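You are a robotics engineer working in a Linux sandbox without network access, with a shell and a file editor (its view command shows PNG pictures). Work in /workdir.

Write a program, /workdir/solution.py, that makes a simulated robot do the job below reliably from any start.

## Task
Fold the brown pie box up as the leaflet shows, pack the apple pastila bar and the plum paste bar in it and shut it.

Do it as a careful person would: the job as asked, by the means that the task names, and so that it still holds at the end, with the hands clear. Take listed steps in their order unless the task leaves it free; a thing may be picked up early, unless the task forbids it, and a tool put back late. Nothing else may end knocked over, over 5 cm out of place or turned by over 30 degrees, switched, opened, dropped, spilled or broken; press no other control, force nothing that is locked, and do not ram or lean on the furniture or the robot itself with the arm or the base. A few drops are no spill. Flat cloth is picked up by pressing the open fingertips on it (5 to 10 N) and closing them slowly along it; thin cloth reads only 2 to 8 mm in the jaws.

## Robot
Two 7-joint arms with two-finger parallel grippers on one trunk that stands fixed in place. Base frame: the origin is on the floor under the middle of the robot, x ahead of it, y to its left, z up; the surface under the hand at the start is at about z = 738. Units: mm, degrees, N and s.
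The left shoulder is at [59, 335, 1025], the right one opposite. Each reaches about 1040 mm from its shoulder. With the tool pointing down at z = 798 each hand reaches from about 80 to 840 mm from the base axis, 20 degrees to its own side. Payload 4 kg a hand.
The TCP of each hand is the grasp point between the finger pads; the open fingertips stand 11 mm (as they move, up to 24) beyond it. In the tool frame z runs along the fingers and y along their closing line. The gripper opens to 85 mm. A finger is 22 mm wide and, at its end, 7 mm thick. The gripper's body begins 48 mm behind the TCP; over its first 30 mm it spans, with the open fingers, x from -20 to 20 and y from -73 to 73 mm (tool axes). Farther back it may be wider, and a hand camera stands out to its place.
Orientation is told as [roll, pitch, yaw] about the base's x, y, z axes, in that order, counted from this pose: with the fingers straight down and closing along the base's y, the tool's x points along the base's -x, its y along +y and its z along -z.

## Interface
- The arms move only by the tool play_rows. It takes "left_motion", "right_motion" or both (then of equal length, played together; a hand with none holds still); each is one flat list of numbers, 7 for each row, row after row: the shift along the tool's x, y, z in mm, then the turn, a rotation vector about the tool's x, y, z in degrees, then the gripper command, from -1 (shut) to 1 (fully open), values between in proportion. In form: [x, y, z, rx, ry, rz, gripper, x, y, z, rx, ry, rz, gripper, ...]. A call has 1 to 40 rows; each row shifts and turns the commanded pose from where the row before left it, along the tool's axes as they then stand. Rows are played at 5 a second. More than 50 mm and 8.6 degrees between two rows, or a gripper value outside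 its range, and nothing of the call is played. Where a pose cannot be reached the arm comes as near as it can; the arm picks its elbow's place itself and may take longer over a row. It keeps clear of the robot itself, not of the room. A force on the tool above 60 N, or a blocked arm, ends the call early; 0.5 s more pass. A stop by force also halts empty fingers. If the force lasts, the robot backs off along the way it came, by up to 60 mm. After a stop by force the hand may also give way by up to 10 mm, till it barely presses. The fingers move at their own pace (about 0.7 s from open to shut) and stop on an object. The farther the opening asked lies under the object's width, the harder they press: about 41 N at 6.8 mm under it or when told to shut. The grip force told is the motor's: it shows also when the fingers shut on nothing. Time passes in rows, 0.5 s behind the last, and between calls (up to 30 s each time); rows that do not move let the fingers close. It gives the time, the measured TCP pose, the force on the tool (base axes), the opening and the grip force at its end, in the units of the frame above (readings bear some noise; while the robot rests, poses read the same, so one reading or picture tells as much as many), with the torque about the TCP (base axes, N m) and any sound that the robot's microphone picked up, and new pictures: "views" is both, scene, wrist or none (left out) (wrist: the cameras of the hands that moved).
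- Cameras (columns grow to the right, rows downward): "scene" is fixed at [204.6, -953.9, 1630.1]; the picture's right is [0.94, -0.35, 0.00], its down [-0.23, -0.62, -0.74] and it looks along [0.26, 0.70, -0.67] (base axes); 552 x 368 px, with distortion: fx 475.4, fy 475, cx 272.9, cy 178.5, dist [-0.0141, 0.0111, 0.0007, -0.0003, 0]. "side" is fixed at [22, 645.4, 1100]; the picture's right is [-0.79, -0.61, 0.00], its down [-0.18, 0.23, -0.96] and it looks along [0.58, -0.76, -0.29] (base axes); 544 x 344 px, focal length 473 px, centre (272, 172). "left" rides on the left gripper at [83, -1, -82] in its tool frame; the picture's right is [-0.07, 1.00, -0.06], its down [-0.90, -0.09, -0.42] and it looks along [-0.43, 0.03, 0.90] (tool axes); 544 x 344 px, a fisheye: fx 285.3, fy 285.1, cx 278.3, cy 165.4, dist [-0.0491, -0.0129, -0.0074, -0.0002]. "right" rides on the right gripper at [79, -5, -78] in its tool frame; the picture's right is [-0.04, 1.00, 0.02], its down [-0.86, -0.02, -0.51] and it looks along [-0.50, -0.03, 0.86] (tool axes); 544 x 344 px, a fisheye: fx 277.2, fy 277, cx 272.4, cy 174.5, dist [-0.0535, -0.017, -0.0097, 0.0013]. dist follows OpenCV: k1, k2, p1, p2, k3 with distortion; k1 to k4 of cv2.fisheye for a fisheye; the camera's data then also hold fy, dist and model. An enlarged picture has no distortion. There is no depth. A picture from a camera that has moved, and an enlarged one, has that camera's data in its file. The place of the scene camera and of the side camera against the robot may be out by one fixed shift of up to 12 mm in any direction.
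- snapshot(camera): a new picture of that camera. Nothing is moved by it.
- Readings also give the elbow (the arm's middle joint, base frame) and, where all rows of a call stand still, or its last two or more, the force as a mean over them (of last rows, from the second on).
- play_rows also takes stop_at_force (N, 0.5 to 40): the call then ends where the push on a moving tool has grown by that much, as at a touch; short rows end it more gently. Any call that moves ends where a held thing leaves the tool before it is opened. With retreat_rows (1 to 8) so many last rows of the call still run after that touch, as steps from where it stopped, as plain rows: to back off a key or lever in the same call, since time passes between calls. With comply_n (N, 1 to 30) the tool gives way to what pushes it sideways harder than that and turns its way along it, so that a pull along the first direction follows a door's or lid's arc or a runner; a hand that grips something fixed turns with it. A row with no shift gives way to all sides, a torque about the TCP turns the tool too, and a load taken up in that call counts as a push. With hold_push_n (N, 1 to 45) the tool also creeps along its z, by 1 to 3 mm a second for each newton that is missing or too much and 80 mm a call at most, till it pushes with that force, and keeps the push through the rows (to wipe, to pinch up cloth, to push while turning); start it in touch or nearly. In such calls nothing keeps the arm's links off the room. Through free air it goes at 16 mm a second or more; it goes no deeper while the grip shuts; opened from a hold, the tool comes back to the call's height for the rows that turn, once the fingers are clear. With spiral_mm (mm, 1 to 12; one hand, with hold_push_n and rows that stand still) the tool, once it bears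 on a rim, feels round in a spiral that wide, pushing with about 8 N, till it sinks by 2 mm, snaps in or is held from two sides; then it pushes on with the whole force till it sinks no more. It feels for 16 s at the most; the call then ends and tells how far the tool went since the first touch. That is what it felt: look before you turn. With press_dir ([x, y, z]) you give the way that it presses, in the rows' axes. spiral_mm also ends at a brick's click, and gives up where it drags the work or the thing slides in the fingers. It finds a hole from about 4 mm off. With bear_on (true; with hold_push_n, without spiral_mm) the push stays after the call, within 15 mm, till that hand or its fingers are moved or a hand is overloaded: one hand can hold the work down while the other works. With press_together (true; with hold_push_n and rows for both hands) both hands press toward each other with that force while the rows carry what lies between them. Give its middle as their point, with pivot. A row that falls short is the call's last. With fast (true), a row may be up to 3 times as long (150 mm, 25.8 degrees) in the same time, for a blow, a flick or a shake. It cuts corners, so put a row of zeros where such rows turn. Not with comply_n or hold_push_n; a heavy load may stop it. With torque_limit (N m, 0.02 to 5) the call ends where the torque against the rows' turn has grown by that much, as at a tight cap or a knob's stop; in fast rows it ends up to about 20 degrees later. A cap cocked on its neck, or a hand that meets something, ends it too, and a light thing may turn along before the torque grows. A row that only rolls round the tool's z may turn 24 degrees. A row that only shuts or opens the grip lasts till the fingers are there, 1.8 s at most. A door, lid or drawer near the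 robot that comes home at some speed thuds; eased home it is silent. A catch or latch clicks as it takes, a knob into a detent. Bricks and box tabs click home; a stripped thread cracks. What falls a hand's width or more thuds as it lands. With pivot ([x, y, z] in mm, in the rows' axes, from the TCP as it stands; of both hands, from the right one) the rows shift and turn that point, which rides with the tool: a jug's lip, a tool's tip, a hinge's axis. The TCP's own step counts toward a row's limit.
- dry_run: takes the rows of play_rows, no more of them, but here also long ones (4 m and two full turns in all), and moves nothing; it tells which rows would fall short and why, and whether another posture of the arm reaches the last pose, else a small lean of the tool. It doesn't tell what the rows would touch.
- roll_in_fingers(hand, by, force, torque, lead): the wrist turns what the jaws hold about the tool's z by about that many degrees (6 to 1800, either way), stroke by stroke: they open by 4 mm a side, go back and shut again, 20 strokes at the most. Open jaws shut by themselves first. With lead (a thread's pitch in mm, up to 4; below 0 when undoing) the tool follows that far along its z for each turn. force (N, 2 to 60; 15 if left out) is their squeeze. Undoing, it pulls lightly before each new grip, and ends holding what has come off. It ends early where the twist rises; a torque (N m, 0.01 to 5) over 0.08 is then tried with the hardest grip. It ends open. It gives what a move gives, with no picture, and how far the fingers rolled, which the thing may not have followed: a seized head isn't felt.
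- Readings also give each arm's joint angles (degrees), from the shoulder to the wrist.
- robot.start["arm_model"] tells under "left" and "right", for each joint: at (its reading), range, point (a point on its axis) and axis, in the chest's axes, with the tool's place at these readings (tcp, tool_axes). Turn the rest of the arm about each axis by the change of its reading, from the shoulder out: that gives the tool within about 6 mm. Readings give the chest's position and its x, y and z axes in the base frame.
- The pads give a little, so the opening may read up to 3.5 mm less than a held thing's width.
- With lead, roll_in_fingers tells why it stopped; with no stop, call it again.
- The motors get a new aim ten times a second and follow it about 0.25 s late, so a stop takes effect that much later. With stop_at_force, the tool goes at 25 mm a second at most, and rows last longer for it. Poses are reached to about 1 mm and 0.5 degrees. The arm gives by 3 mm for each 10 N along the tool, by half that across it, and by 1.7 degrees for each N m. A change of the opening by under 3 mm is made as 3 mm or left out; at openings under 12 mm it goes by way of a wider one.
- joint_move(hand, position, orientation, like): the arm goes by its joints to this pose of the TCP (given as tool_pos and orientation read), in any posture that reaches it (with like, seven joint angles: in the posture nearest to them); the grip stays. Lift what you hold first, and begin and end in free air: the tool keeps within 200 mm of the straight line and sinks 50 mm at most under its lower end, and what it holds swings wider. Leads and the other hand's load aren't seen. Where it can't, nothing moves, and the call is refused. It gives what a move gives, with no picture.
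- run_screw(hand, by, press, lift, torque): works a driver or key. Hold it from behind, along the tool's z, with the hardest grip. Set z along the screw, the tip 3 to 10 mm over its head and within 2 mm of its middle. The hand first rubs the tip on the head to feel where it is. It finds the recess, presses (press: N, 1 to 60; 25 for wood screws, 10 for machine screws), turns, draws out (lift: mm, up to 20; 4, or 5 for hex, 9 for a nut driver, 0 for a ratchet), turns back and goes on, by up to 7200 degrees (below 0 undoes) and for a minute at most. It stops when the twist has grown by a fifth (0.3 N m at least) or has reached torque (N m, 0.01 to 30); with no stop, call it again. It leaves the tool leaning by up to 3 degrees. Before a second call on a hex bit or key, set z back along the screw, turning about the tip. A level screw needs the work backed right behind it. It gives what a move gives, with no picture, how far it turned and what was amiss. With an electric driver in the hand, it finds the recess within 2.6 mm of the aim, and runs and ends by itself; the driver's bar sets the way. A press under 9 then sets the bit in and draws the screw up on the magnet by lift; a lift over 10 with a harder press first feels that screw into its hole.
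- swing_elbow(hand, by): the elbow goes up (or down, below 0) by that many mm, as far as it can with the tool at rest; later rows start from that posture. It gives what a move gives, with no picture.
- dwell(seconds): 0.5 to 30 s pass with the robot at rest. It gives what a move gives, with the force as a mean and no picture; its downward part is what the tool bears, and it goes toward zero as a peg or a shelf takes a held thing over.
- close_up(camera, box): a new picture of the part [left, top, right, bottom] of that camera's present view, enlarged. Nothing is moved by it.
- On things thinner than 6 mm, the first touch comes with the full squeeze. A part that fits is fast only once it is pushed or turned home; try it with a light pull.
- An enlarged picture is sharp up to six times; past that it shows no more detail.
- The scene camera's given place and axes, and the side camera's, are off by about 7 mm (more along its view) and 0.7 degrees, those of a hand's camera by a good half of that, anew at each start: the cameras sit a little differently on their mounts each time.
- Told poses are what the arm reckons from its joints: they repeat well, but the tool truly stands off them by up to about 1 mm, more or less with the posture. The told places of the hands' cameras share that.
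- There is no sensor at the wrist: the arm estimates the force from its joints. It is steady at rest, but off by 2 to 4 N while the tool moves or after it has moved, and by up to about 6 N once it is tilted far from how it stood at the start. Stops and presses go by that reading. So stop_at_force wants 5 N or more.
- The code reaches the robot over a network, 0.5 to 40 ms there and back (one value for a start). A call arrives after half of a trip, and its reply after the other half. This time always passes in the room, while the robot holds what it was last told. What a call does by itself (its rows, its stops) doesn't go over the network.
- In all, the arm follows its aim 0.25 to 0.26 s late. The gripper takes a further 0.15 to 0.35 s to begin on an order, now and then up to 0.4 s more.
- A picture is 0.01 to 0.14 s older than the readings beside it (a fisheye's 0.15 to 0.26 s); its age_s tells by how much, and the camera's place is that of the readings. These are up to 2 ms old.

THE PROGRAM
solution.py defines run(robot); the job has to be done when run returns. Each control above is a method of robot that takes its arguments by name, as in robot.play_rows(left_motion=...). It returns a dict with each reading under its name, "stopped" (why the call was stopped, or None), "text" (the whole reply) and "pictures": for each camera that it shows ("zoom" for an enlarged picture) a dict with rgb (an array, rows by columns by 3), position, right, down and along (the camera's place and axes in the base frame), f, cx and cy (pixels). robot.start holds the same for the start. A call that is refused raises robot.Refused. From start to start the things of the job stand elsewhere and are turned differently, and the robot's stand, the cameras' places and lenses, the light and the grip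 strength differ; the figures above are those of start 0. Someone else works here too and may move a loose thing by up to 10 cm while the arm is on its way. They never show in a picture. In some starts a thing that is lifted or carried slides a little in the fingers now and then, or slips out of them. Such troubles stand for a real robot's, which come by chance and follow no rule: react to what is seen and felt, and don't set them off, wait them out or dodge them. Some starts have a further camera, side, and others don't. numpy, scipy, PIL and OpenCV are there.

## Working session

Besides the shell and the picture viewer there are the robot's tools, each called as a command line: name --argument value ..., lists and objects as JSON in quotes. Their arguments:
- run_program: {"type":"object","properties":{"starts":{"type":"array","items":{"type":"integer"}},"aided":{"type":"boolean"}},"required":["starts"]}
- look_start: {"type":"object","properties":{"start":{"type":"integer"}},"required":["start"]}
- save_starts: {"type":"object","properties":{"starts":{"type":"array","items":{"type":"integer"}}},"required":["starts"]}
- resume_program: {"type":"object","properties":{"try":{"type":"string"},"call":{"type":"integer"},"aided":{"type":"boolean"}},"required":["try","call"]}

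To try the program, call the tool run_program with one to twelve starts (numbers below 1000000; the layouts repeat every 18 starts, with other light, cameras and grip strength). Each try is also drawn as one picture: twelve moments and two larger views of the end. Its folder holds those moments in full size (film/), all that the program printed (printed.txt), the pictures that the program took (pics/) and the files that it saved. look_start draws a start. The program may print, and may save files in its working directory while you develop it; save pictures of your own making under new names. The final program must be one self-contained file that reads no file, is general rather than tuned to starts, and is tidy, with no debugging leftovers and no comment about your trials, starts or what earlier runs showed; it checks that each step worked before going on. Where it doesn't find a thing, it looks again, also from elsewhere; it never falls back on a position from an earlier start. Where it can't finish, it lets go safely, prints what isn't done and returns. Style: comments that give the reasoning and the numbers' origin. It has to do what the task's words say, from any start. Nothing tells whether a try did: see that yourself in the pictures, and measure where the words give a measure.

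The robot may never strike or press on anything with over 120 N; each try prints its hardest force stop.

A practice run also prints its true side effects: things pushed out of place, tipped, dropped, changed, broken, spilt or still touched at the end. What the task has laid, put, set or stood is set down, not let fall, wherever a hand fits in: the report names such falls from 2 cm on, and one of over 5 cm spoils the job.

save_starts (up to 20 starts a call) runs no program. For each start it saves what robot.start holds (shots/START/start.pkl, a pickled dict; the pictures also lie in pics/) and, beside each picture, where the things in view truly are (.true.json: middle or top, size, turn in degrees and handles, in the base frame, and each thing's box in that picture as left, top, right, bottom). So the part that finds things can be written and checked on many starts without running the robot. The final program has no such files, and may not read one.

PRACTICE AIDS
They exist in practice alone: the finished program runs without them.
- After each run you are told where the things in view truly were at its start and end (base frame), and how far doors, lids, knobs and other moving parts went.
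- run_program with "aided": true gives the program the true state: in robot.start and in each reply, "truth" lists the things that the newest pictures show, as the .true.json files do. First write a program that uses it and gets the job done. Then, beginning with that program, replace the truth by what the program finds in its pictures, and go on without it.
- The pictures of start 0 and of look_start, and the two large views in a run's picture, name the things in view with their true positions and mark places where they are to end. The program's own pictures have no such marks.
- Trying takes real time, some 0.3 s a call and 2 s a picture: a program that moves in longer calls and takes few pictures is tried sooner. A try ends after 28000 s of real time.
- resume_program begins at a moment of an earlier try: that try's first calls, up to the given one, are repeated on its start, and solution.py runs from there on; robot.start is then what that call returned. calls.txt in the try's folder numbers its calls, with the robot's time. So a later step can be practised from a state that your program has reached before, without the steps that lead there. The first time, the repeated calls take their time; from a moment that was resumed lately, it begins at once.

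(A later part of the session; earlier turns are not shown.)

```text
truly, parts that move: brown pie box right side turns from 90 (shut) to 0 (open) degrees: -0 at the start, -0 to 161.6 on the way, 89.7 at the end; brown pie box right back ear turns from 90 (shut) to 0 (open) degrees: 0 at the start, -78.9 to 150.4 on the way, 89.5 at the end; brown pie box right front ear turns from 90 (shut) to 0 (open) degrees: -0 at the start, -78.9 to 150 on the way, 89.6 at the end; brown pie box back wall turns from 90 (shut) to 0 (open) degrees: -0 at the start, -1.6 to 90.5 on the way, 87.7 at the end; brown pie box right lid wing turns from 90 (shut) to 0 (open) degrees: 0 at the start, -0.3 to 172 on the way, 95.3 at the end; brown pie box front wall turns from 90 (shut) to 0 (open) degrees: -0 at the start, -0.4 to 90.5 on the way, 89.5 at the end; brown pie box lid turns from 90 (shut) to 0 (open) degrees: 0 at the start, -3.1 to 92.3 on the way, 92.3 at the end; brown pie box wall top turns from 90 (shut) to 0 (open) degrees: -0 at the start, -0.2 to 94.2 on the way, 89.4 at the end
The box is folded, packed and shut.

start 808080: the program ran to its end; ended at 813 s after 259 calls; force stops 0; side effects: none; picture: runs/116_start808080/film.png
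truly, at the start (base frame, mm): brown pie box middle [443.0, -267.0, 739.0], turned 167.0 degrees; apple pastila bar middle [410.0, 18.0, 756.0], turned -79.0 degrees; brown pie box inside top [443.0, -269.0, 740.0], turned 167.0 degrees; plum paste bar middle [493.0, 55.0, 756.0], turned -77.0 degrees; brown pie box left lid wing middle [486.0, -502.0, 739.0], turned to 0.0 degrees (shut 90.0, open 0.0); brown pie box left back ear middle [521.0, -396.0, 739.0], turned to 0.0 degrees (shut 90.0, open 0.0); brown pie box lid middle [396.0, -478.0, 739.0], turned to 0.0 degrees (shut 90.0, open 0.0); pie box leaflet middle [701.0, -343.0, 870.0], turned -105.0 degrees; brown pie box lid flap middle [374.0, -576.0, 739.0], turned to 0.0 degrees (shut 90.0, open 0.0); brown pie box back wall middle [419.0, -375.0, 739.0], turned to -0.0 degrees (shut 90.0, open 0.0); sweets board middle [450.0, 27.0, 743.0], turned 3.0 degrees; brown pie box left side middle [545.0, -289.0, 739.0], turned to -0.0 degrees (shut 90.0, open 0.0); brown pie box right lid wing middle [305.0, -461.0, 739.0], turned to 0.0 degrees (shut 90.0, open 0.0); brown pie box right front ear middle [366.0, -137.0, 739.0], turned to -0.0 degrees (shut 90.0, open 0.0); brown pie box inner wall middle [481.0, -99.0, 739.0], turned to -0.0 degrees (shut 90.0, open 0.0); orange t-shirt middle [441.0, -793.0, 769.0], its own corners (two of the hem, then the upper outer ends) [[438.0, -872.0, 739.0], [436.0, -799.0, 739.0], [543.0, -753.0, 738.0], [359.0, -840.0, 738.0]], the middle of its top edge [471.0, -712.0, 742.0], 21% lying open
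truly, at the end (base frame, mm): brown pie box middle [481.0, -229.0, 739.0], turned 163.0 degrees; apple pastila bar middle [493.0, -190.0, 751.0], turned -16.0 degrees; brown pie box inside top [480.0, -231.0, 740.0], turned 163.0 degrees; plum paste bar middle [476.0, -248.0, 751.0], turned -16.0 degrees; brown pie box back wall middle [457.0, -310.0, 766.0], turned to 87.8 degrees (shut 90.0, open 0.0); brown pie box left back ear middle [503.0, -320.0, 766.0], turned to 89.5 degrees (shut 90.0, open 0.0); brown pie box right back ear middle [412.0, -292.0, 766.0], turned to 89.5 degrees (shut 90.0, open 0.0); brown pie box lid middle [479.0, -236.0, 791.0], turned to 93.9 degrees (shut 90.0, open 0.0); brown pie box left lid wing middle [547.0, -253.0, 770.0], turned to 95.2 degrees (shut 90.0, open 0.0); pie box leaflet middle [701.0, -343.0, 870.0], turned -105.0 degrees; brown pie box left side middle [554.0, -251.0, 766.0], turned to 89.5 degrees (shut 90.0, open 0.0); brown pie box right lid wing middle [412.0, -213.0, 770.0], turned to 95.2 degrees (shut 90.0, open 0.0); brown pie box right side middle [407.0, -207.0, 766.0], turned to 89.5 degrees (shut 90.0, open 0.0); orange t-shirt middle [441.0, -793.0, 769.0], its own corners (two of the hem, then the upper outer ends) [[438.0, -872.0, 739.0], [436.0, -799.0, 739.0], [543.0, -753.0, 738.0], [359.0, -840.0, 738.0]], the middle of its top edge [471.0, -712.0, 742.0], 21% lying open; brown pie box wall top middle [504.0, -152.0, 793.0], turned to 88.0 degrees (shut 90.0, open 0.0); brown pie box lid flap middle [501.0, -160.0, 766.0], turned to 85.9 degrees (shut 90.0, open 0.0)
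truly, parts that move: brown pie box left lid wing turns from 90 (shut) to 0 (open) degrees: 0 at the start, -0.1 to 172 on the way, 95.2 at the end; brown pie box left back ear turns from 90 (shut) to 0 (open) degrees: 0 at the start, -78.4 to 150.5 on the way, 89.5 at the end; brown pie box lid turns from 90 (shut) to 0 (open) degrees: 0 at the start, -1.9 to 93.9 on the way, 93.9 at the end; brown pie box lid flap turns from 90 (shut) to 0 (open) degrees: 0 at the start, -1.5 to 105.6 on the way, 85.9 at the end; brown pie box back wall turns from 90 (shut) to 0 (open) degrees: -0 at the start, -2.3 to 90.5 on the way, 87.8 at the end; brown pie box left side turns from 90 (shut) to 0 (open) degrees: -0 at the start, -0 to 161.2 on the way, 89.5 at the end; brown pie box right lid wing turns from 90 (shut) to 0 (open) degrees: 0 at the start, -0.6 to 172 on the way, 95.2 at the end; brown pie box right front ear turns from 90 (shut) to 0 (open) degrees: -0 at the start, -78.9 to 150.2 on the way, 89.6 at the end
The box is folded, packed and shut.

start 650003: the program ran to its end; ended at 840 s after 265 calls; force stops 0; side effects: none; picture: runs/116_start650003/film.png
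truly, at the start (base frame, mm): brown pie box middle [588.0, 8.0, 742.0], turned -131.0 degrees; apple pastila bar middle [655.0, 350.0, 760.0], turned -167.0 degrees; brown pie box inside top [589.0, 7.0, 743.0], turned -131.0 degrees; plum paste bar middle [593.0, 422.0, 760.0], turned 43.0 degrees; brown pie box right side middle [515.0, -76.0, 742.0], turned to -0.0 degrees (shut 90.0, open 0.0); brown pie box right back ear middle [589.0, -140.0, 742.0], turned to 0.0 degrees (shut 90.0, open 0.0); brown pie box right front ear middle [440.0, -10.0, 742.0], turned to -0.0 degrees (shut 90.0, open 0.0); brown pie box back wall middle [663.0, -57.0, 742.0], turned to -0.0 degrees (shut 90.0, open 0.0); brown pie box right lid wing middle [670.0, -197.0, 742.0], turned to 0.0 degrees (shut 90.0, open 0.0); brown pie box front wall middle [514.0, 73.0, 742.0], turned to -0.0 degrees (shut 90.0, open 0.0); brown pie box wall top middle [491.0, 93.0, 742.0], turned to -0.0 degrees (shut 90.0, open 0.0); brown pie box lid middle [733.0, -119.0, 742.0], turned to 0.0 degrees (shut 90.0, open 0.0); sweets board middle [626.0, 372.0, 747.0], turned -47.0 degrees; brown pie box inner wall middle [468.0, 113.0, 742.0], turned to 0.0 degrees (shut 90.0, open 0.0); brown pie box left side middle [662.0, 92.0, 742.0], turned to -0.0 degrees (shut 90.0, open 0.0); brown pie box left back ear middle [735.0, 27.0, 742.0], turned to 0.0 degrees (shut 90.0, open 0.0)
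truly, at the end (base frame, mm): brown pie box middle [611.0, -106.0, 742.0], turned 178.0 degrees; apple pastila bar middle [613.0, -72.0, 754.0], turned 177.0 degrees; brown pie box inside top [611.0, -107.0, 743.0], turned 178.0 degrees; plum paste bar middle [611.0, -133.0, 754.0], turned -2.0 degrees; sweets board middle [626.0, 372.0, 747.0], turned -47.0 degrees; orange t-shirt middle [745.0, -522.0, 772.0], its own corners (two of the hem, then the upper outer ends) [[758.0, -600.0, 742.0], [742.0, -530.0, 742.0], [837.0, -462.0, 741.0], [675.0, -585.0, 741.0]], the middle of its top edge [758.0, -437.0, 745.0], 21% lying open; brown pie box right back ear middle [554.0, -173.0, 769.0], turned to 89.5 degrees (shut 90.0, open 0.0); brown pie box back wall middle [609.0, -179.0, 769.0], turned to 87.7 degrees (shut 90.0, open 0.0)
truly, parts that move: brown pie box right side turns from 90 (shut) to 0 (open) degrees: -0 at the start, -0 to 161.6 on the way, 89.4 at the end; brown pie box right back ear turns from 90 (shut) to 0 (open) degrees: 0 at the start, -78.9 to 150.3 on the way, 89.5 at the end; brown pie box right front ear turns from 90 (shut) to 0 (open) degrees: -0 at the start, -78.9 to 150.2 on the way, 89.6 at the end; brown pie box back wall turns from 90 (shut) to 0 (open) degrees: -0 at the start, -1.6 to 90.5 on the way, 87.7 at the end; brown pie box right lid wing turns from 90 (shut) to 0 (open) degrees: 0 at the start, -0.5 to 172 on the way, 95.4 at the end; brown pie box front wall turns from 90 (shut) to 0 (open) degrees: -0 at the start, -0.4 to 90.5 on the way, 89.5 at the end; brown pie box wall top turns from 90 (shut) to 0 (open) degrees: -0 at the start, -0.2 to 92 on the way, 87.1 at the end; brown pie box lid turns from 90 (shut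) to 0 (open) degrees: 0 at the start, -1.9 to 92.7 on the way, 92.7 at the end
The box is folded, packed and shut.

start 219998: the program ran to its end; ended at 814 s after 259 calls; force stops 0; side effects: none; picture: runs/116_start219998/film.png
truly, at the start (base frame, mm): brown pie box middle [652.0, -208.0, 747.0], turned 160.0 degrees; apple pastila bar middle [515.0, 112.0, 765.0], turned -18.0 degrees; brown pie box inside top [652.0, -209.0, 748.0], turned 160.0 degrees; plum paste bar middle [530.0, 178.0, 765.0], turned -5.0 degrees; brown pie box right back ear middle [520.0, -262.0, 747.0], turned to 0.0 degrees (shut 90.0, open 0.0); brown pie box right lid wing middle [496.0, -360.0, 747.0], turned to 0.0 degrees (shut 90.0, open 0.0); sweets board middle [515.0, 156.0, 751.0], turned -107.0 degrees; brown pie box right side middle [553.0, -171.0, 747.0], turned to -0.0 degrees (shut 90.0, open 0.0); brown pie box back wall middle [618.0, -301.0, 747.0], turned to -0.0 degrees (shut 90.0, open 0.0); brown pie box lid middle [586.0, -390.0, 747.0], turned to -0.0 degrees (shut 90.0, open 0.0); brown pie box lid flap middle [555.0, -474.0, 747.0], turned to 0.0 degrees (shut 90.0, open 0.0); brown pie box right front ear middle [586.0, -80.0, 747.0], turned to -0.0 degrees (shut 90.0, open 0.0); brown pie box left lid wing middle [674.0, -425.0, 747.0], turned to 0.0 degrees (shut 90.0, open 0.0); brown pie box left back ear middle [719.0, -335.0, 747.0], turned to 0.0 degrees (shut 90.0, open 0.0); brown pie box front wall middle [686.0, -114.0, 747.0], turned to -0.0 degrees (shut 90.0, open 0.0); brown pie box left side middle [752.0, -244.0, 747.0], turned to -0.0 degrees (shut 90.0, open 0.0)
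truly, at the end (base frame, mm): brown pie box middle [567.0, -113.0, 747.0], turned 172.0 degrees; apple pastila bar middle [573.0, -82.0, 759.0], turned -9.0 degrees; brown pie box inside top [567.0, -115.0, 748.0], turned 172.0 degrees; plum paste bar middle [563.0, -141.0, 759.0], turned -8.0 degrees; sweets board middle [515.0, 156.0, 751.0], turned -107.0 degrees; orange t-shirt middle [680.0, -653.0, 777.0], its own corners (two of the hem, then the upper outer ends) [[690.0, -732.0, 747.0], [676.0, -661.0, 746.0], [774.0, -597.0, 746.0], [607.0, -714.0, 746.0]], the middle of its top edge [696.0, -568.0, 750.0], 21% lying open; brown pie box right back ear middle [510.0, -174.0, 775.0], turned to 89.5 degrees (shut 90.0, open 0.0); brown pie box back wall middle [557.0, -185.0, 775.0], turned to 87.8 degrees (shut 90.0, open 0.0); brown pie box left back ear middle [605.0, -187.0, 775.0], turned to 89.5 degrees (shut 90.0, open 0.0); brown pie box lid middle [566.0, -120.0, 803.0], turned to 92.6 degrees (shut 90.0, open 0.0)
truly, parts that move: brown pie box right back ear turns from 90 (shut) to 0 (open) degrees: 0 at the start, -78.9 to 149.7 on the way, 89.5 at the end; brown pie box right lid wing turns from 90 (shut) to 0 (open) degrees: 0 at the start, -0.1 to 172 on the way, 95.4 at the end; brown pie box right side turns from 90 (shut) to 0 (open) degrees: -0 at the start, -0 to 161.9 on the way, 89.7 at the end; brown pie box back wall turns from 90 (shut) to 0 (open) degrees: -0 at the start, -1.7 to 90.4 on the way, 87.8 at the end; brown pie box lid turns from 90 (shut) to 0 (open) degrees: -0 at the start, -2.2 to 92.6 on the way, 92.6 at the end; brown pie box lid flap turns from 90 (shut) to 0 (open) degrees: 0 at the start, -1.5 to 101.6 on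 the way, 87.2 at the end; brown pie box right front ear turns from 90 (shut) to 0 (open) degrees: -0 at the start, -78.9 to 149.7 on the way, 89.6 at the end; brown pie box left lid wing turns from 90 (shut) to 0 (open) degrees: 0 at the start, 0 to 172 on the way, 95.7 at the end
The box is folded, packed and shut.

start 998877: the program ran to its end; ended at 803 s after 256 calls; force stops 0; side effects: none; picture: runs/116_start998877/film.png
truly, at the start (base frame, mm): brown pie box middle [613.0, -145.0, 749.0], turned 173.0 degrees; apple pastila bar middle [686.0, 161.0, 768.0], turned 30.0 degrees; brown pie box inside top [612.0, -146.0, 751.0], turned 173.0 degrees; plum paste bar middle [645.0, 226.0, 768.0], turned 55.0 degrees; brown pie box right side middle [510.0, -132.0, 749.0], turned to -0.0 degrees (shut 90.0, open 0.0); brown pie box right back ear middle [498.0, -232.0, 749.0], turned to 0.0 degrees (shut 90.0, open 0.0); brown pie box right front ear middle [522.0, -32.0, 749.0], turned to -0.0 degrees (shut 90.0, open 0.0); brown pie box right lid wing middle [496.0, -332.0, 749.0], turned to 0.0 degrees (shut 90.0, open 0.0); brown pie box back wall middle [600.0, -245.0, 749.0], turned to -0.0 degrees (shut 90.0, open 0.0); brown pie box front wall middle [625.0, -45.0, 749.0], turned to -0.0 degrees (shut 90.0, open 0.0); brown pie box lid middle [589.0, -340.0, 749.0], turned to 0.0 degrees (shut 90.0, open 0.0); brown pie box wall top middle [628.0, -15.0, 749.0], turned to -0.0 degrees (shut 90.0, open 0.0); sweets board middle [679.0, 206.0, 754.0], turned 131.0 degrees; brown pie box inner wall middle [632.0, 14.0, 749.0], turned to -0.0 degrees (shut 90.0, open 0.0); brown pie box left side middle [716.0, -157.0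, 749.0], turned to -0.0 degrees (shut 90.0, open 0.0); brown pie box left back ear middle [703.0, -257.0, 749.0], turned to 0.0 degrees (shut 90.0, open 0.0)
truly, at the end (base frame, mm): brown pie box middle [547.0, -127.0, 749.0], turned 168.0 degrees; apple pastila bar middle [554.0, -92.0, 761.0], turned -13.0 degrees; brown pie box inside top [546.0, -128.0, 751.0], turned 168.0 degrees; plum paste bar middle [542.0, -151.0, 761.0], turned -12.0 degrees; orange t-shirt middle [616.0, -623.0, 779.0], its own corners (two of the hem, then the upper outer ends) [[618.0, -702.0, 749.0], [612.0, -630.0, 749.0], [717.0, -578.0, 749.0], [537.0, -675.0, 749.0]], the middle of its top edge [642.0, -541.0, 753.0], 21% lying open; brown pie box back wall middle [531.0, -201.0, 776.0], turned to 87.6 degrees (shut 90.0, open 0.0); brown pie box right back ear middle [485.0, -187.0, 776.0], turned to 89.5 degrees (shut 90.0, open 0.0); brown pie box left back ear middle [579.0, -207.0, 776.0], turned to 89.5 degrees (shut 90.0, open 0.0); sweets board middle [679.0, 206.0, 754.0], turned 131.0 degrees; brown pie box lid middle [545.0, -134.0, 801.0], turned to 92.9 degrees (shut 90.0, open 0.0); brown pie box right lid wing middle [476.0, -116.0, 781.0], turned to 95.1 degrees (shut 90.0, open 0.0); brown pie box right side middle [471.0, -111.0, 776.0], turned to 89.7 degrees (shut 90.0, open 0.0)
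truly, parts that move: brown pie box right side turns from 90 (shut) to 0 (open) degrees: -0 at the start, -0 to 161.6 on the way, 89.7 at the end; brown pie box right back ear turns from 90 (shut) to 0 (open) degrees: 0 at the start, -78.9 to 149.7 on the way, 89.5 at the end; brown pie box right front ear turns from 90 (shut) to 0 (open) degrees: -0 at the start, -78.9 to 149.7 on the way, 89.6 at the end; brown pie box right lid wing turns from 90 (shut) to 0 (open) degrees: 0 at the start, 0 to 172 on the way, 95.1 at the end; brown pie box back wall turns from 90 (shut) to 0 (open) degrees: -0 at the start, -1.6 to 90.5 on the way, 87.6 at the end; brown pie box front wall turns from 90 (shut) to 0 (open) degrees: -0 at the start, -0.2 to 90.5 on the way, 89.5 at the end; brown pie box lid turns from 90 (shut) to 0 (open) degrees: 0 at the start, -2.2 to 92.9 on the way, 92.9 at the end; brown pie box wall top turns from 90 (shut) to 0 (open) degrees: -0 at the start, -0.2 to 94.5 on the way, 90.5 at the end
The box is folded, packed and shut.
```

```bash
cd /workdir && ls runs/116_start47888/film | tr '\n' ' '; echo; for d in runs/116_start*; do echo "$d jm=$(grep -c joint_move $d/calls.txt) sw=$(grep -c swing_elbow $d/calls.txt) pics: $(ls $d/pics/*.png | sed 's/.*_//; s/\.png//' | cut -c1 | tr -d '\n')"; done; python3 - <<'E'
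import glob,cv2,numpy as np
tiles=[]
for d in sorted(glob.glob('runs/116_start*')):
    p=sorted(glob.glob(d+'/pics/*left.png'))[-1]; im=cv2.imread(p); im=cv2.resize(im,(408,258))
    cv2.putText(im,d.split('start')[1],(5,20),0,0.7,(0,255,255),2); tiles.append(im)
tiles+= [np.zeros_like(tiles[0])]*2
cv2.imwrite('tmp/end116.png',np.vstack([np.hstack(tiles[i:i+4]) for i in (0,4,8)]))
E
```

```text
00_0s.png 01_27s.png 02_70s.png 03_100s.png 04_132s.png 05_201s.png 06_262s.png 07_383s.png 08_475s.png 09_592s.png 10_818s.png 11_862s.png 
runs/116_start123467 jm=2 sw=5 pics: lrssrrrrlllrrrrrrrrrrrlrrrlllllllllllllll
runs/116_start219998 jm=2 sw=5 pics: lrssrrrrlllrrrrrrrrrrlrrrlllllllllllllll
runs/116_start31002 jm=2 sw=5 pics: lrssrrrrlllrrrrrrrrrrlrrrlllllllllllllll
runs/116_start47888 jm=2 sw=5 pics: lrssrrrrlllrrrrrrrrrrlrrrlllllllllllllllllll
runs/116_start560321 jm=2 sw=5 pics: lrssrrrrlllrrrrrrrrrlrrrlllllllllllllll
runs/116_start650003 jm=2 sw=5 pics: lrssrrrrlllrrrrrrrrrrrlrrrlllllllllllllll
runs/116_start774411 jm=2 sw=5 pics: lrssrrrrlllrrrrrrrrrlrrrlllllllllllllll
runs/116_start808080 jm=3 sw=6 pics: lrssrrrrlllrrrrrrrrrlrrrlllllllllllllll
runs/116_start90233 jm=2 sw=5 pics: lrssrrrrlllrrrrrrrrrrlrrrlllllllllllllll
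runs/116_start998877 jm=2 sw=5 pics: lrssrrrrlllrrrrrrrrrrlrrrlllllllllllllll
```

View /workdir/tmp/end116.png

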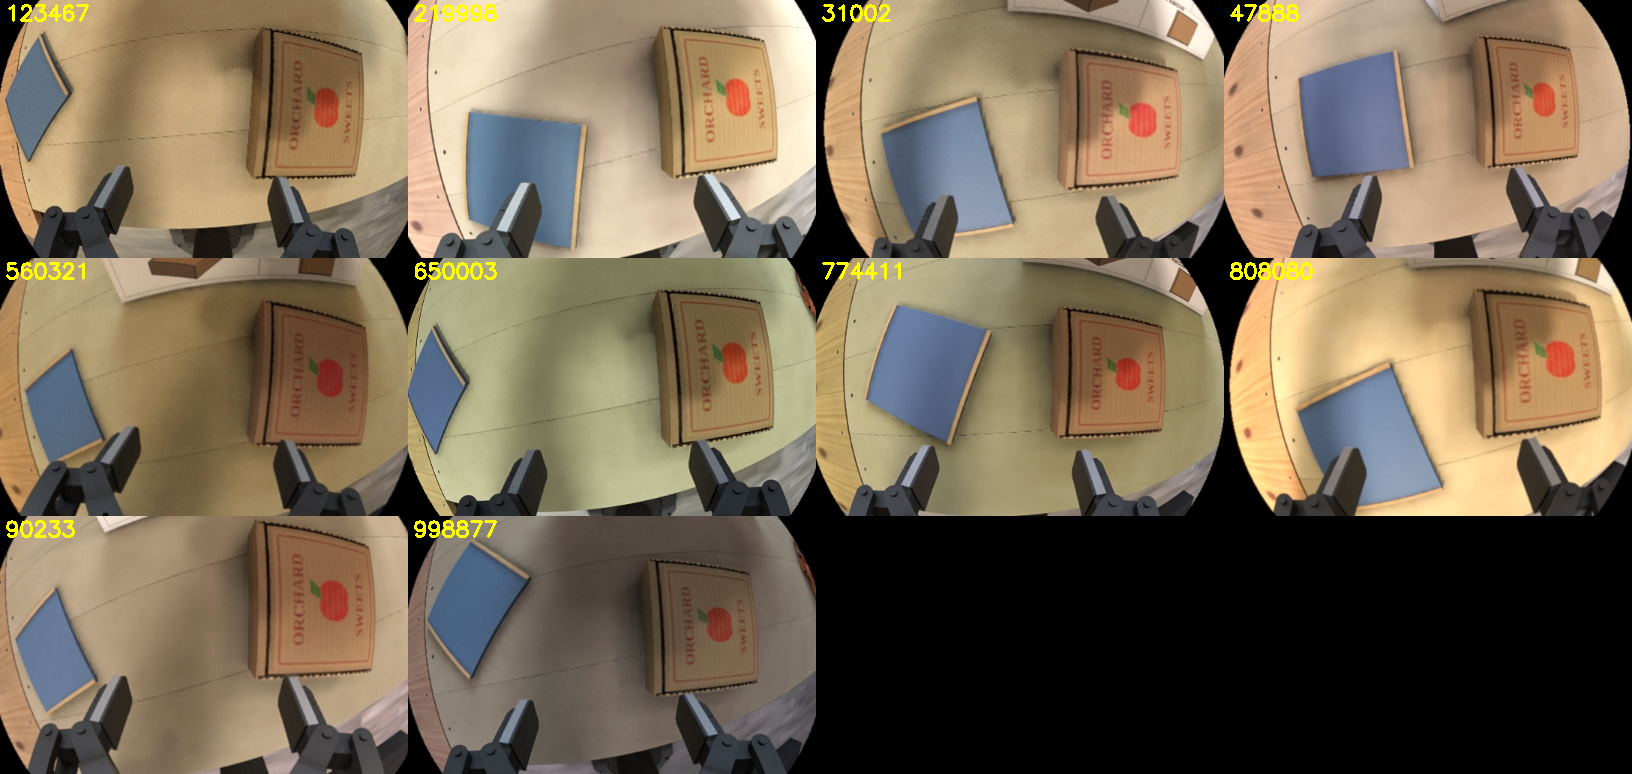

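```bash
cd /workdir && python3 - <<'E'
import glob,cv2,numpy as np
ps=sorted(glob.glob('runs/116_start47888/pics/*left.png'))[-19:-3]
tiles=[]
for p in ps:
    im=cv2.resize(cv2.imread(p),(408,258)); cv2.putText(im,p.split('/')[-1][:-9],(5,20),0,0.7,(0,255,255),2); tiles.append(im)
cv2.imwrite('tmp/pack47888.png',np.vstack([np.hstack(tiles[i:i+4]) for i in (0,4,8,12)]))
E
```

```text
(no output)
```

View /workdir/tmp/pack47888.png

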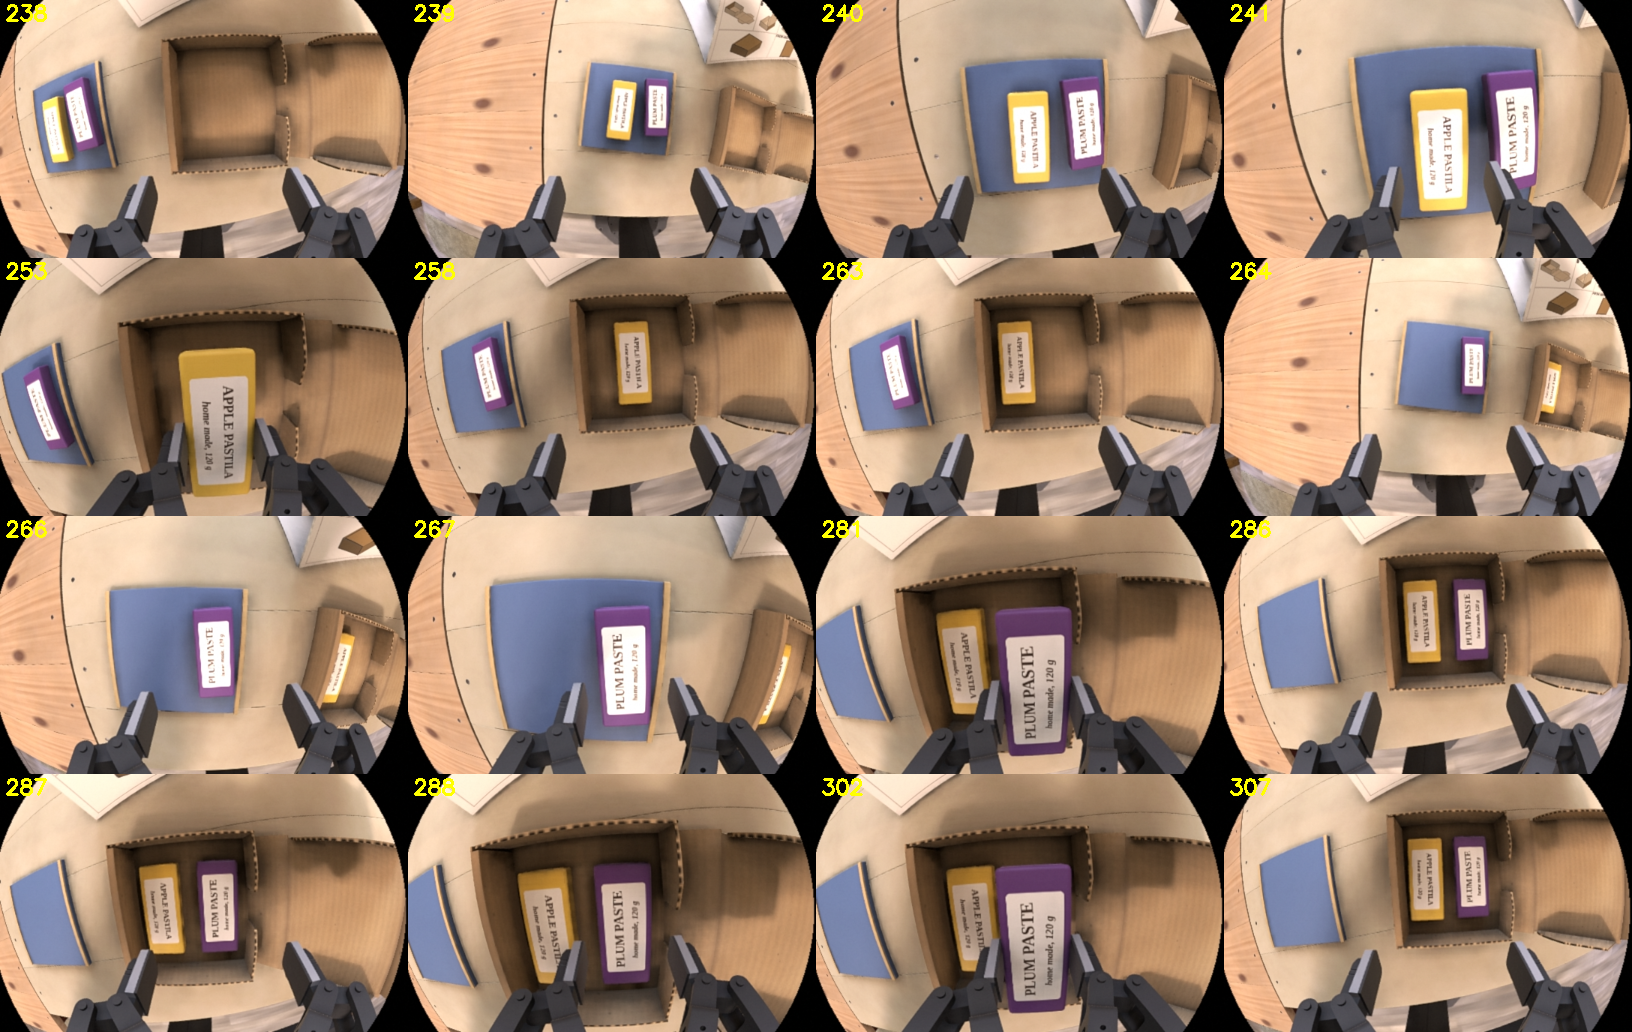

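run_program --starts '[180,181,184,187,189,190,191,192,193,194,196]'

```text
start 180: the program ran to its end; ended at 816 s after 259 calls; force stops 0; side effects: none; picture: runs/117_start180/film.png
truly, at the start (base frame, mm): brown pie box middle [591.0, -141.0, 740.0], turned 132.0 degrees; apple pastila bar middle [536.0, 229.0, 757.0], turned 19.0 degrees; brown pie box inside top [590.0, -142.0, 741.0], turned 132.0 degrees; plum paste bar middle [516.0, 316.0, 757.0], turned 11.0 degrees; brown pie box back wall middle [514.0, -210.0, 740.0], turned to -0.0 degrees (shut 90.0, open 0.0); brown pie box lid middle [442.0, -277.0, 740.0], turned to 0.0 degrees (shut 90.0, open 0.0); brown pie box right back ear middle [449.0, -138.0, 740.0], turned to 0.0 degrees (shut 90.0, open 0.0); brown pie box left back ear middle [581.0, -282.0, 740.0], turned to 0.0 degrees (shut 90.0, open 0.0); sweets board middle [539.0, 281.0, 744.0], turned -76.0 degrees; brown pie box right lid wing middle [381.0, -215.0, 740.0], turned to 0.0 degrees (shut 90.0, open 0.0); brown pie box left lid wing middle [498.0, -343.0, 740.0], turned to 0.0 degrees (shut 90.0, open 0.0); brown pie box right side middle [525.0, -68.0, 740.0], turned to -0.0 degrees (shut 90.0, open 0.0); brown pie box left side middle [657.0, -213.0, 740.0], turned to -0.0 degrees (shut 90.0, open 0.0); brown pie box lid flap middle [373.0, -340.0, 740.0], turned to 0.0 degrees (shut 90.0, open 0.0); brown pie box front wall middle [667.0, -71.0, 740.0], turned to -0.0 degrees (shut 90.0, open 0.0); brown pie box right front ear middle [600.0, 0.0, 740.0], turned to -0.0 degrees (shut 90.0, open 0.0)
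truly, at the end (base frame, mm): brown pie box middle [538.0, -125.0, 740.0], turned 166.0 degrees; apple pastila bar middle [546.0, -88.0, 752.0], turned -14.0 degrees; brown pie box inside top [538.0, -127.0, 741.0], turned 166.0 degrees; plum paste bar middle [533.0, -147.0, 752.0], turned -14.0 degrees; sweets board middle [539.0, 281.0, 744.0], turned -76.0 degrees; orange t-shirt middle [613.0, -600.0, 770.0], its own corners (two of the hem, then the upper outer ends) [[621.0, -679.0, 740.0], [609.0, -608.0, 739.0], [709.0, -547.0, 739.0], [538.0, -659.0, 739.0]], the middle of its top edge [632.0, -516.0, 743.0], 21% lying open; brown pie box back wall middle [520.0, -201.0, 766.0], turned to 87.6 degrees (shut 90.0, open 0.0); brown pie box right back ear middle [479.0, -187.0, 766.0], turned to 89.5 degrees (shut 90.0, open 0.0); brown pie box left back ear middle [563.0, -207.0, 766.0], turned to 89.5 degrees (shut 90.0, open 0.0); brown pie box lid middle [537.0, -132.0, 791.0], turned to 92.6 degrees (shut 90.0, open 0.0)
truly, parts that move: brown pie box back wall turns from 90 (shut) to 0 (open) degrees: -0 at the start, -1.7 to 90.5 on the way, 87.6 at the end; brown pie box lid turns from 90 (shut) to 0 (open) degrees: 0 at the start, -1.9 to 92.6 on the way, 92.6 at the end; brown pie box right back ear turns from 90 (shut) to 0 (open) degrees: 0 at the start, -78.9 to 150.8 on the way, 89.5 at the end; brown pie box left back ear turns from 90 (shut) to 0 (open) degrees: 0 at the start, -78.1 to 149.4 on the way, 89.5 at the end; brown pie box right lid wing turns from 90 (shut) to 0 (open) degrees: 0 at the start, -0.1 to 172 on the way, 94.8 at the end; brown pie box left lid wing turns from 90 (shut) to 0 (open) degrees: 0 at the start, 0 to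 172 on the way, 94.8 at the end; brown pie box right side turns from 90 (shut) to 0 (open) degrees: -0 at the start, -0 to 161.3 on the way, 89.7 at the end; brown pie box left side turns from 90 (shut) to 0 (open) degrees: -0 at the start, -0 to 160.9 on the way, 89.7 at the end
The box is folded, packed and shut.

start 181: the program ran to its end; ended at 858 s after 269 calls; force stops 0; side effects: none; picture: runs/117_start181/film.png
truly, at the start (base frame, mm): brown pie box middle [605.0, -243.0, 743.0], turned 147.0 degrees; apple pastila bar middle [727.0, 136.0, 762.0], turned -122.0 degrees; brown pie box inside top [604.0, -245.0, 744.0], turned 147.0 degrees; plum paste bar middle [769.0, 92.0, 762.0], turned -124.0 degrees; brown pie box right back ear middle [467.0, -280.0, 743.0], turned to 0.0 degrees (shut 90.0, open 0.0); brown pie box right side middle [526.0, -191.0, 743.0], turned to -0.0 degrees (shut 90.0, open 0.0); brown pie box back wall middle [547.0, -333.0, 743.0], turned to -0.0 degrees (shut 90.0, open 0.0); brown pie box right lid wing middle [418.0, -374.0, 743.0], turned to 0.0 degrees (shut 90.0, open 0.0); brown pie box right front ear middle [584.0, -103.0, 743.0], turned to -0.0 degrees (shut 90.0, open 0.0); brown pie box lid middle [491.0, -418.0, 743.0], turned to 0.0 degrees (shut 90.0, open 0.0); brown pie box front wall middle [664.0, -154.0, 743.0], turned to -0.0 degrees (shut 90.0, open 0.0); brown pie box left back ear middle [627.0, -385.0, 743.0], turned to 0.0 degrees (shut 90.0, open 0.0); brown pie box left side middle [685.0, -296.0, 743.0], turned to -0.0 degrees (shut 90.0, open 0.0); brown pie box wall top middle [680.0, -131.0, 743.0], turned to -0.0 degrees (shut 90.0, open 0.0); brown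 pie box left lid wing middle [560.0, -467.0, 743.0], turned to 0.0 degrees (shut 90.0, open 0.0); brown pie box inner wall middle [695.0, -107.0, 743.0], turned to 0.0 degrees (shut 90.0, open 0.0)
truly, at the end (base frame, mm): brown pie box middle [562.0, -128.0, 743.0], turned 172.0 degrees; apple pastila bar middle [570.0, -85.0, 755.0], turned 172.0 degrees; brown pie box inside top [562.0, -130.0, 744.0], turned 172.0 degrees; plum paste bar middle [560.0, -147.0, 755.0], turned 172.0 degrees; brown pie box right back ear middle [508.0, -200.0, 768.0], turned to 89.4 degrees (shut 90.0, open 0.0); brown pie box back wall middle [550.0, -210.0, 768.0], turned to 87.5 degrees (shut 90.0, open 0.0); brown pie box left back ear middle [593.0, -212.0, 768.0], turned to 89.4 degrees (shut 90.0, open 0.0); orange t-shirt middle [646.0, -748.0, 773.0], its own corners (two of the hem, then the upper outer ends) [[647.0, -827.0, 743.0], [642.0, -755.0, 743.0], [747.0, -703.0, 743.0], [567.0, -799.0, 743.0]], the middle of its top edge [672.0, -665.0, 746.0], 21% lying open; brown pie box lid middle [561.0, -135.0, 792.0], turned to 92.6 degrees (shut 90.0, open 0.0); brown pie box right lid wing middle [497.0, -123.0, 774.0], turned to 94.6 degrees (shut 90.0, open 0.0)
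truly, parts that move: brown pie box right back ear turns from 90 (shut) to 0 (open) degrees: 0 at the start, -78.9 to 150.2 on the way, 89.4 at the end; brown pie box right side turns from 90 (shut) to 0 (open) degrees: -0 at the start, -0 to 161.3 on the way, 89.8 at the end; brown pie box back wall turns from 90 (shut) to 0 (open) degrees: -0 at the start, -1.9 to 90.5 on the way, 87.5 at the end; brown pie box right lid wing turns from 90 (shut) to 0 (open) degrees: 0 at the start, -0.2 to 172 on the way, 94.6 at the end; brown pie box right front ear turns from 90 (shut) to 0 (open) degrees: -0 at the start, -78.9 to 149.6 on the way, 89.5 at the end; brown pie box lid turns from 90 (shut) to 0 (open) degrees: 0 at the start, -2.1 to 92.6 on the way, 92.6 at the end; brown pie box front wall turns from 90 (shut) to 0 (open) degrees: -0 at the start, -0.2 to 90.5 on the way, 89.4 at the end; brown pie box left back ear turns from 90 (shut) to 0 (open) degrees: 0 at the start, -77 to 150.4 on the way, 89.4 at the end
The box is folded, packed and shut.

start 184: the program ran to its end; ended at 824 s after 259 calls; force stops 0; side effects: none; picture: runs/117_start184/film.png
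truly, at the start (base frame, mm): brown pie box middle [680.0, -194.0, 732.0], turned 179.0 degrees; apple pastila bar middle [569.0, 233.0, 750.0], turned -116.0 degrees; brown pie box inside top [680.0, -196.0, 734.0], turned 179.0 degrees; plum paste bar middle [617.0, 182.0, 750.0], turned 73.0 degrees; sweets board middle [593.0, 212.0, 737.0], turned -35.0 degrees; brown pie box right back ear middle [584.0, -292.0, 732.0], turned to 0.0 degrees (shut 90.0, open 0.0); brown pie box right side middle [585.0, -193.0, 732.0], turned to -0.0 degrees (shut 90.0, open 0.0); brown pie box right lid wing middle [593.0, -390.0, 732.0], turned to 0.0 degrees (shut 90.0, open 0.0); brown pie box back wall middle [679.0, -294.0, 732.0], turned to -0.0 degrees (shut 90.0, open 0.0); brown pie box right front ear middle [587.0, -94.0, 732.0], turned to -0.0 degrees (shut 90.0, open 0.0); brown pie box lid middle [677.0, -389.0, 732.0], turned to 0.0 degrees (shut 90.0, open 0.0); brown pie box inner wall middle [683.0, -39.0, 732.0], turned to 0.0 degrees (shut 90.0, open 0.0); brown pie box wall top middle [682.0, -66.0, 732.0], turned to -0.0 degrees (shut 90.0, open 0.0); brown pie box front wall middle [682.0, -94.0, 732.0], turned to -0.0 degrees (shut 90.0, open 0.0); brown pie box lid flap middle [676.0, -479.0, 732.0], turned to 0.0 degrees (shut 90.0, open 0.0)
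truly, at the end (base frame, mm): brown pie box middle [580.0, -133.0, 732.0], turned 172.0 degrees; apple pastila bar middle [587.0, -97.0, 744.0], turned 173.0 degrees; brown pie box inside top [580.0, -135.0, 734.0], turned 172.0 degrees; plum paste bar middle [578.0, -157.0, 744.0], turned -8.0 degrees; sweets board middle [593.0, 212.0, 737.0], turned -35.0 degrees; orange t-shirt middle [684.0, -638.0, 762.0], its own corners (two of the hem, then the upper outer ends) [[690.0, -717.0, 732.0], [681.0, -645.0, 732.0], [782.0, -587.0, 732.0], [608.0, -694.0, 732.0]], the middle of its top edge [706.0, -554.0, 736.0], 21% lying open; brown pie box right back ear middle [528.0, -199.0, 757.0], turned to 89.4 degrees (shut 90.0, open 0.0); brown pie box back wall middle [570.0, -209.0, 757.0], turned to 87.5 degrees (shut 90.0, open 0.0); brown pie box left back ear middle [613.0, -210.0, 757.0], turned to 89.4 degrees (shut 90.0, open 0.0); brown pie box lid middle [579.0, -140.0, 780.0], turned to 93.8 degrees (shut 90.0, open 0.0)
truly, parts that move: brown pie box right back ear turns from 90 (shut) to 0 (open) degrees: 0 at the start, -78.9 to 149.8 on the way, 89.4 at the end; brown pie box right side turns from 90 (shut) to 0 (open) degrees: -0 at the start, -0 to 161.3 on the way, 89.7 at the end; brown pie box right lid wing turns from 90 (shut) to 0 (open) degrees: 0 at the start, -1 to 172 on the way, 94.3 at the end; brown pie box back wall turns from 90 (shut) to 0 (open) degrees: -0 at the start, -1.4 to 90.5 on the way, 87.5 at the end; brown pie box right front ear turns from 90 (shut) to 0 (open) degrees: -0 at the start, -78.9 to 149.7 on the way, 89.5 at the end; brown pie box lid turns from 90 (shut) to 0 (open) degrees: 0 at the start, -3.4 to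 93.8 on the way, 93.8 at the end; brown pie box inner wall turns from 90 (shut) to 0 (open) degrees: 0 at the start, 0 to 133.3 on the way, 90.3 at the end; brown pie box wall top turns from 90 (shut) to 0 (open) degrees: -0 at the start, -0.2 to 94.6 on the way, 88.8 at the end
The box is folded, packed and shut.

start 187: the program ran to its end; ended at 807 s after 258 calls; force stops 0; side effects: none; picture: runs/117_start187/film.png
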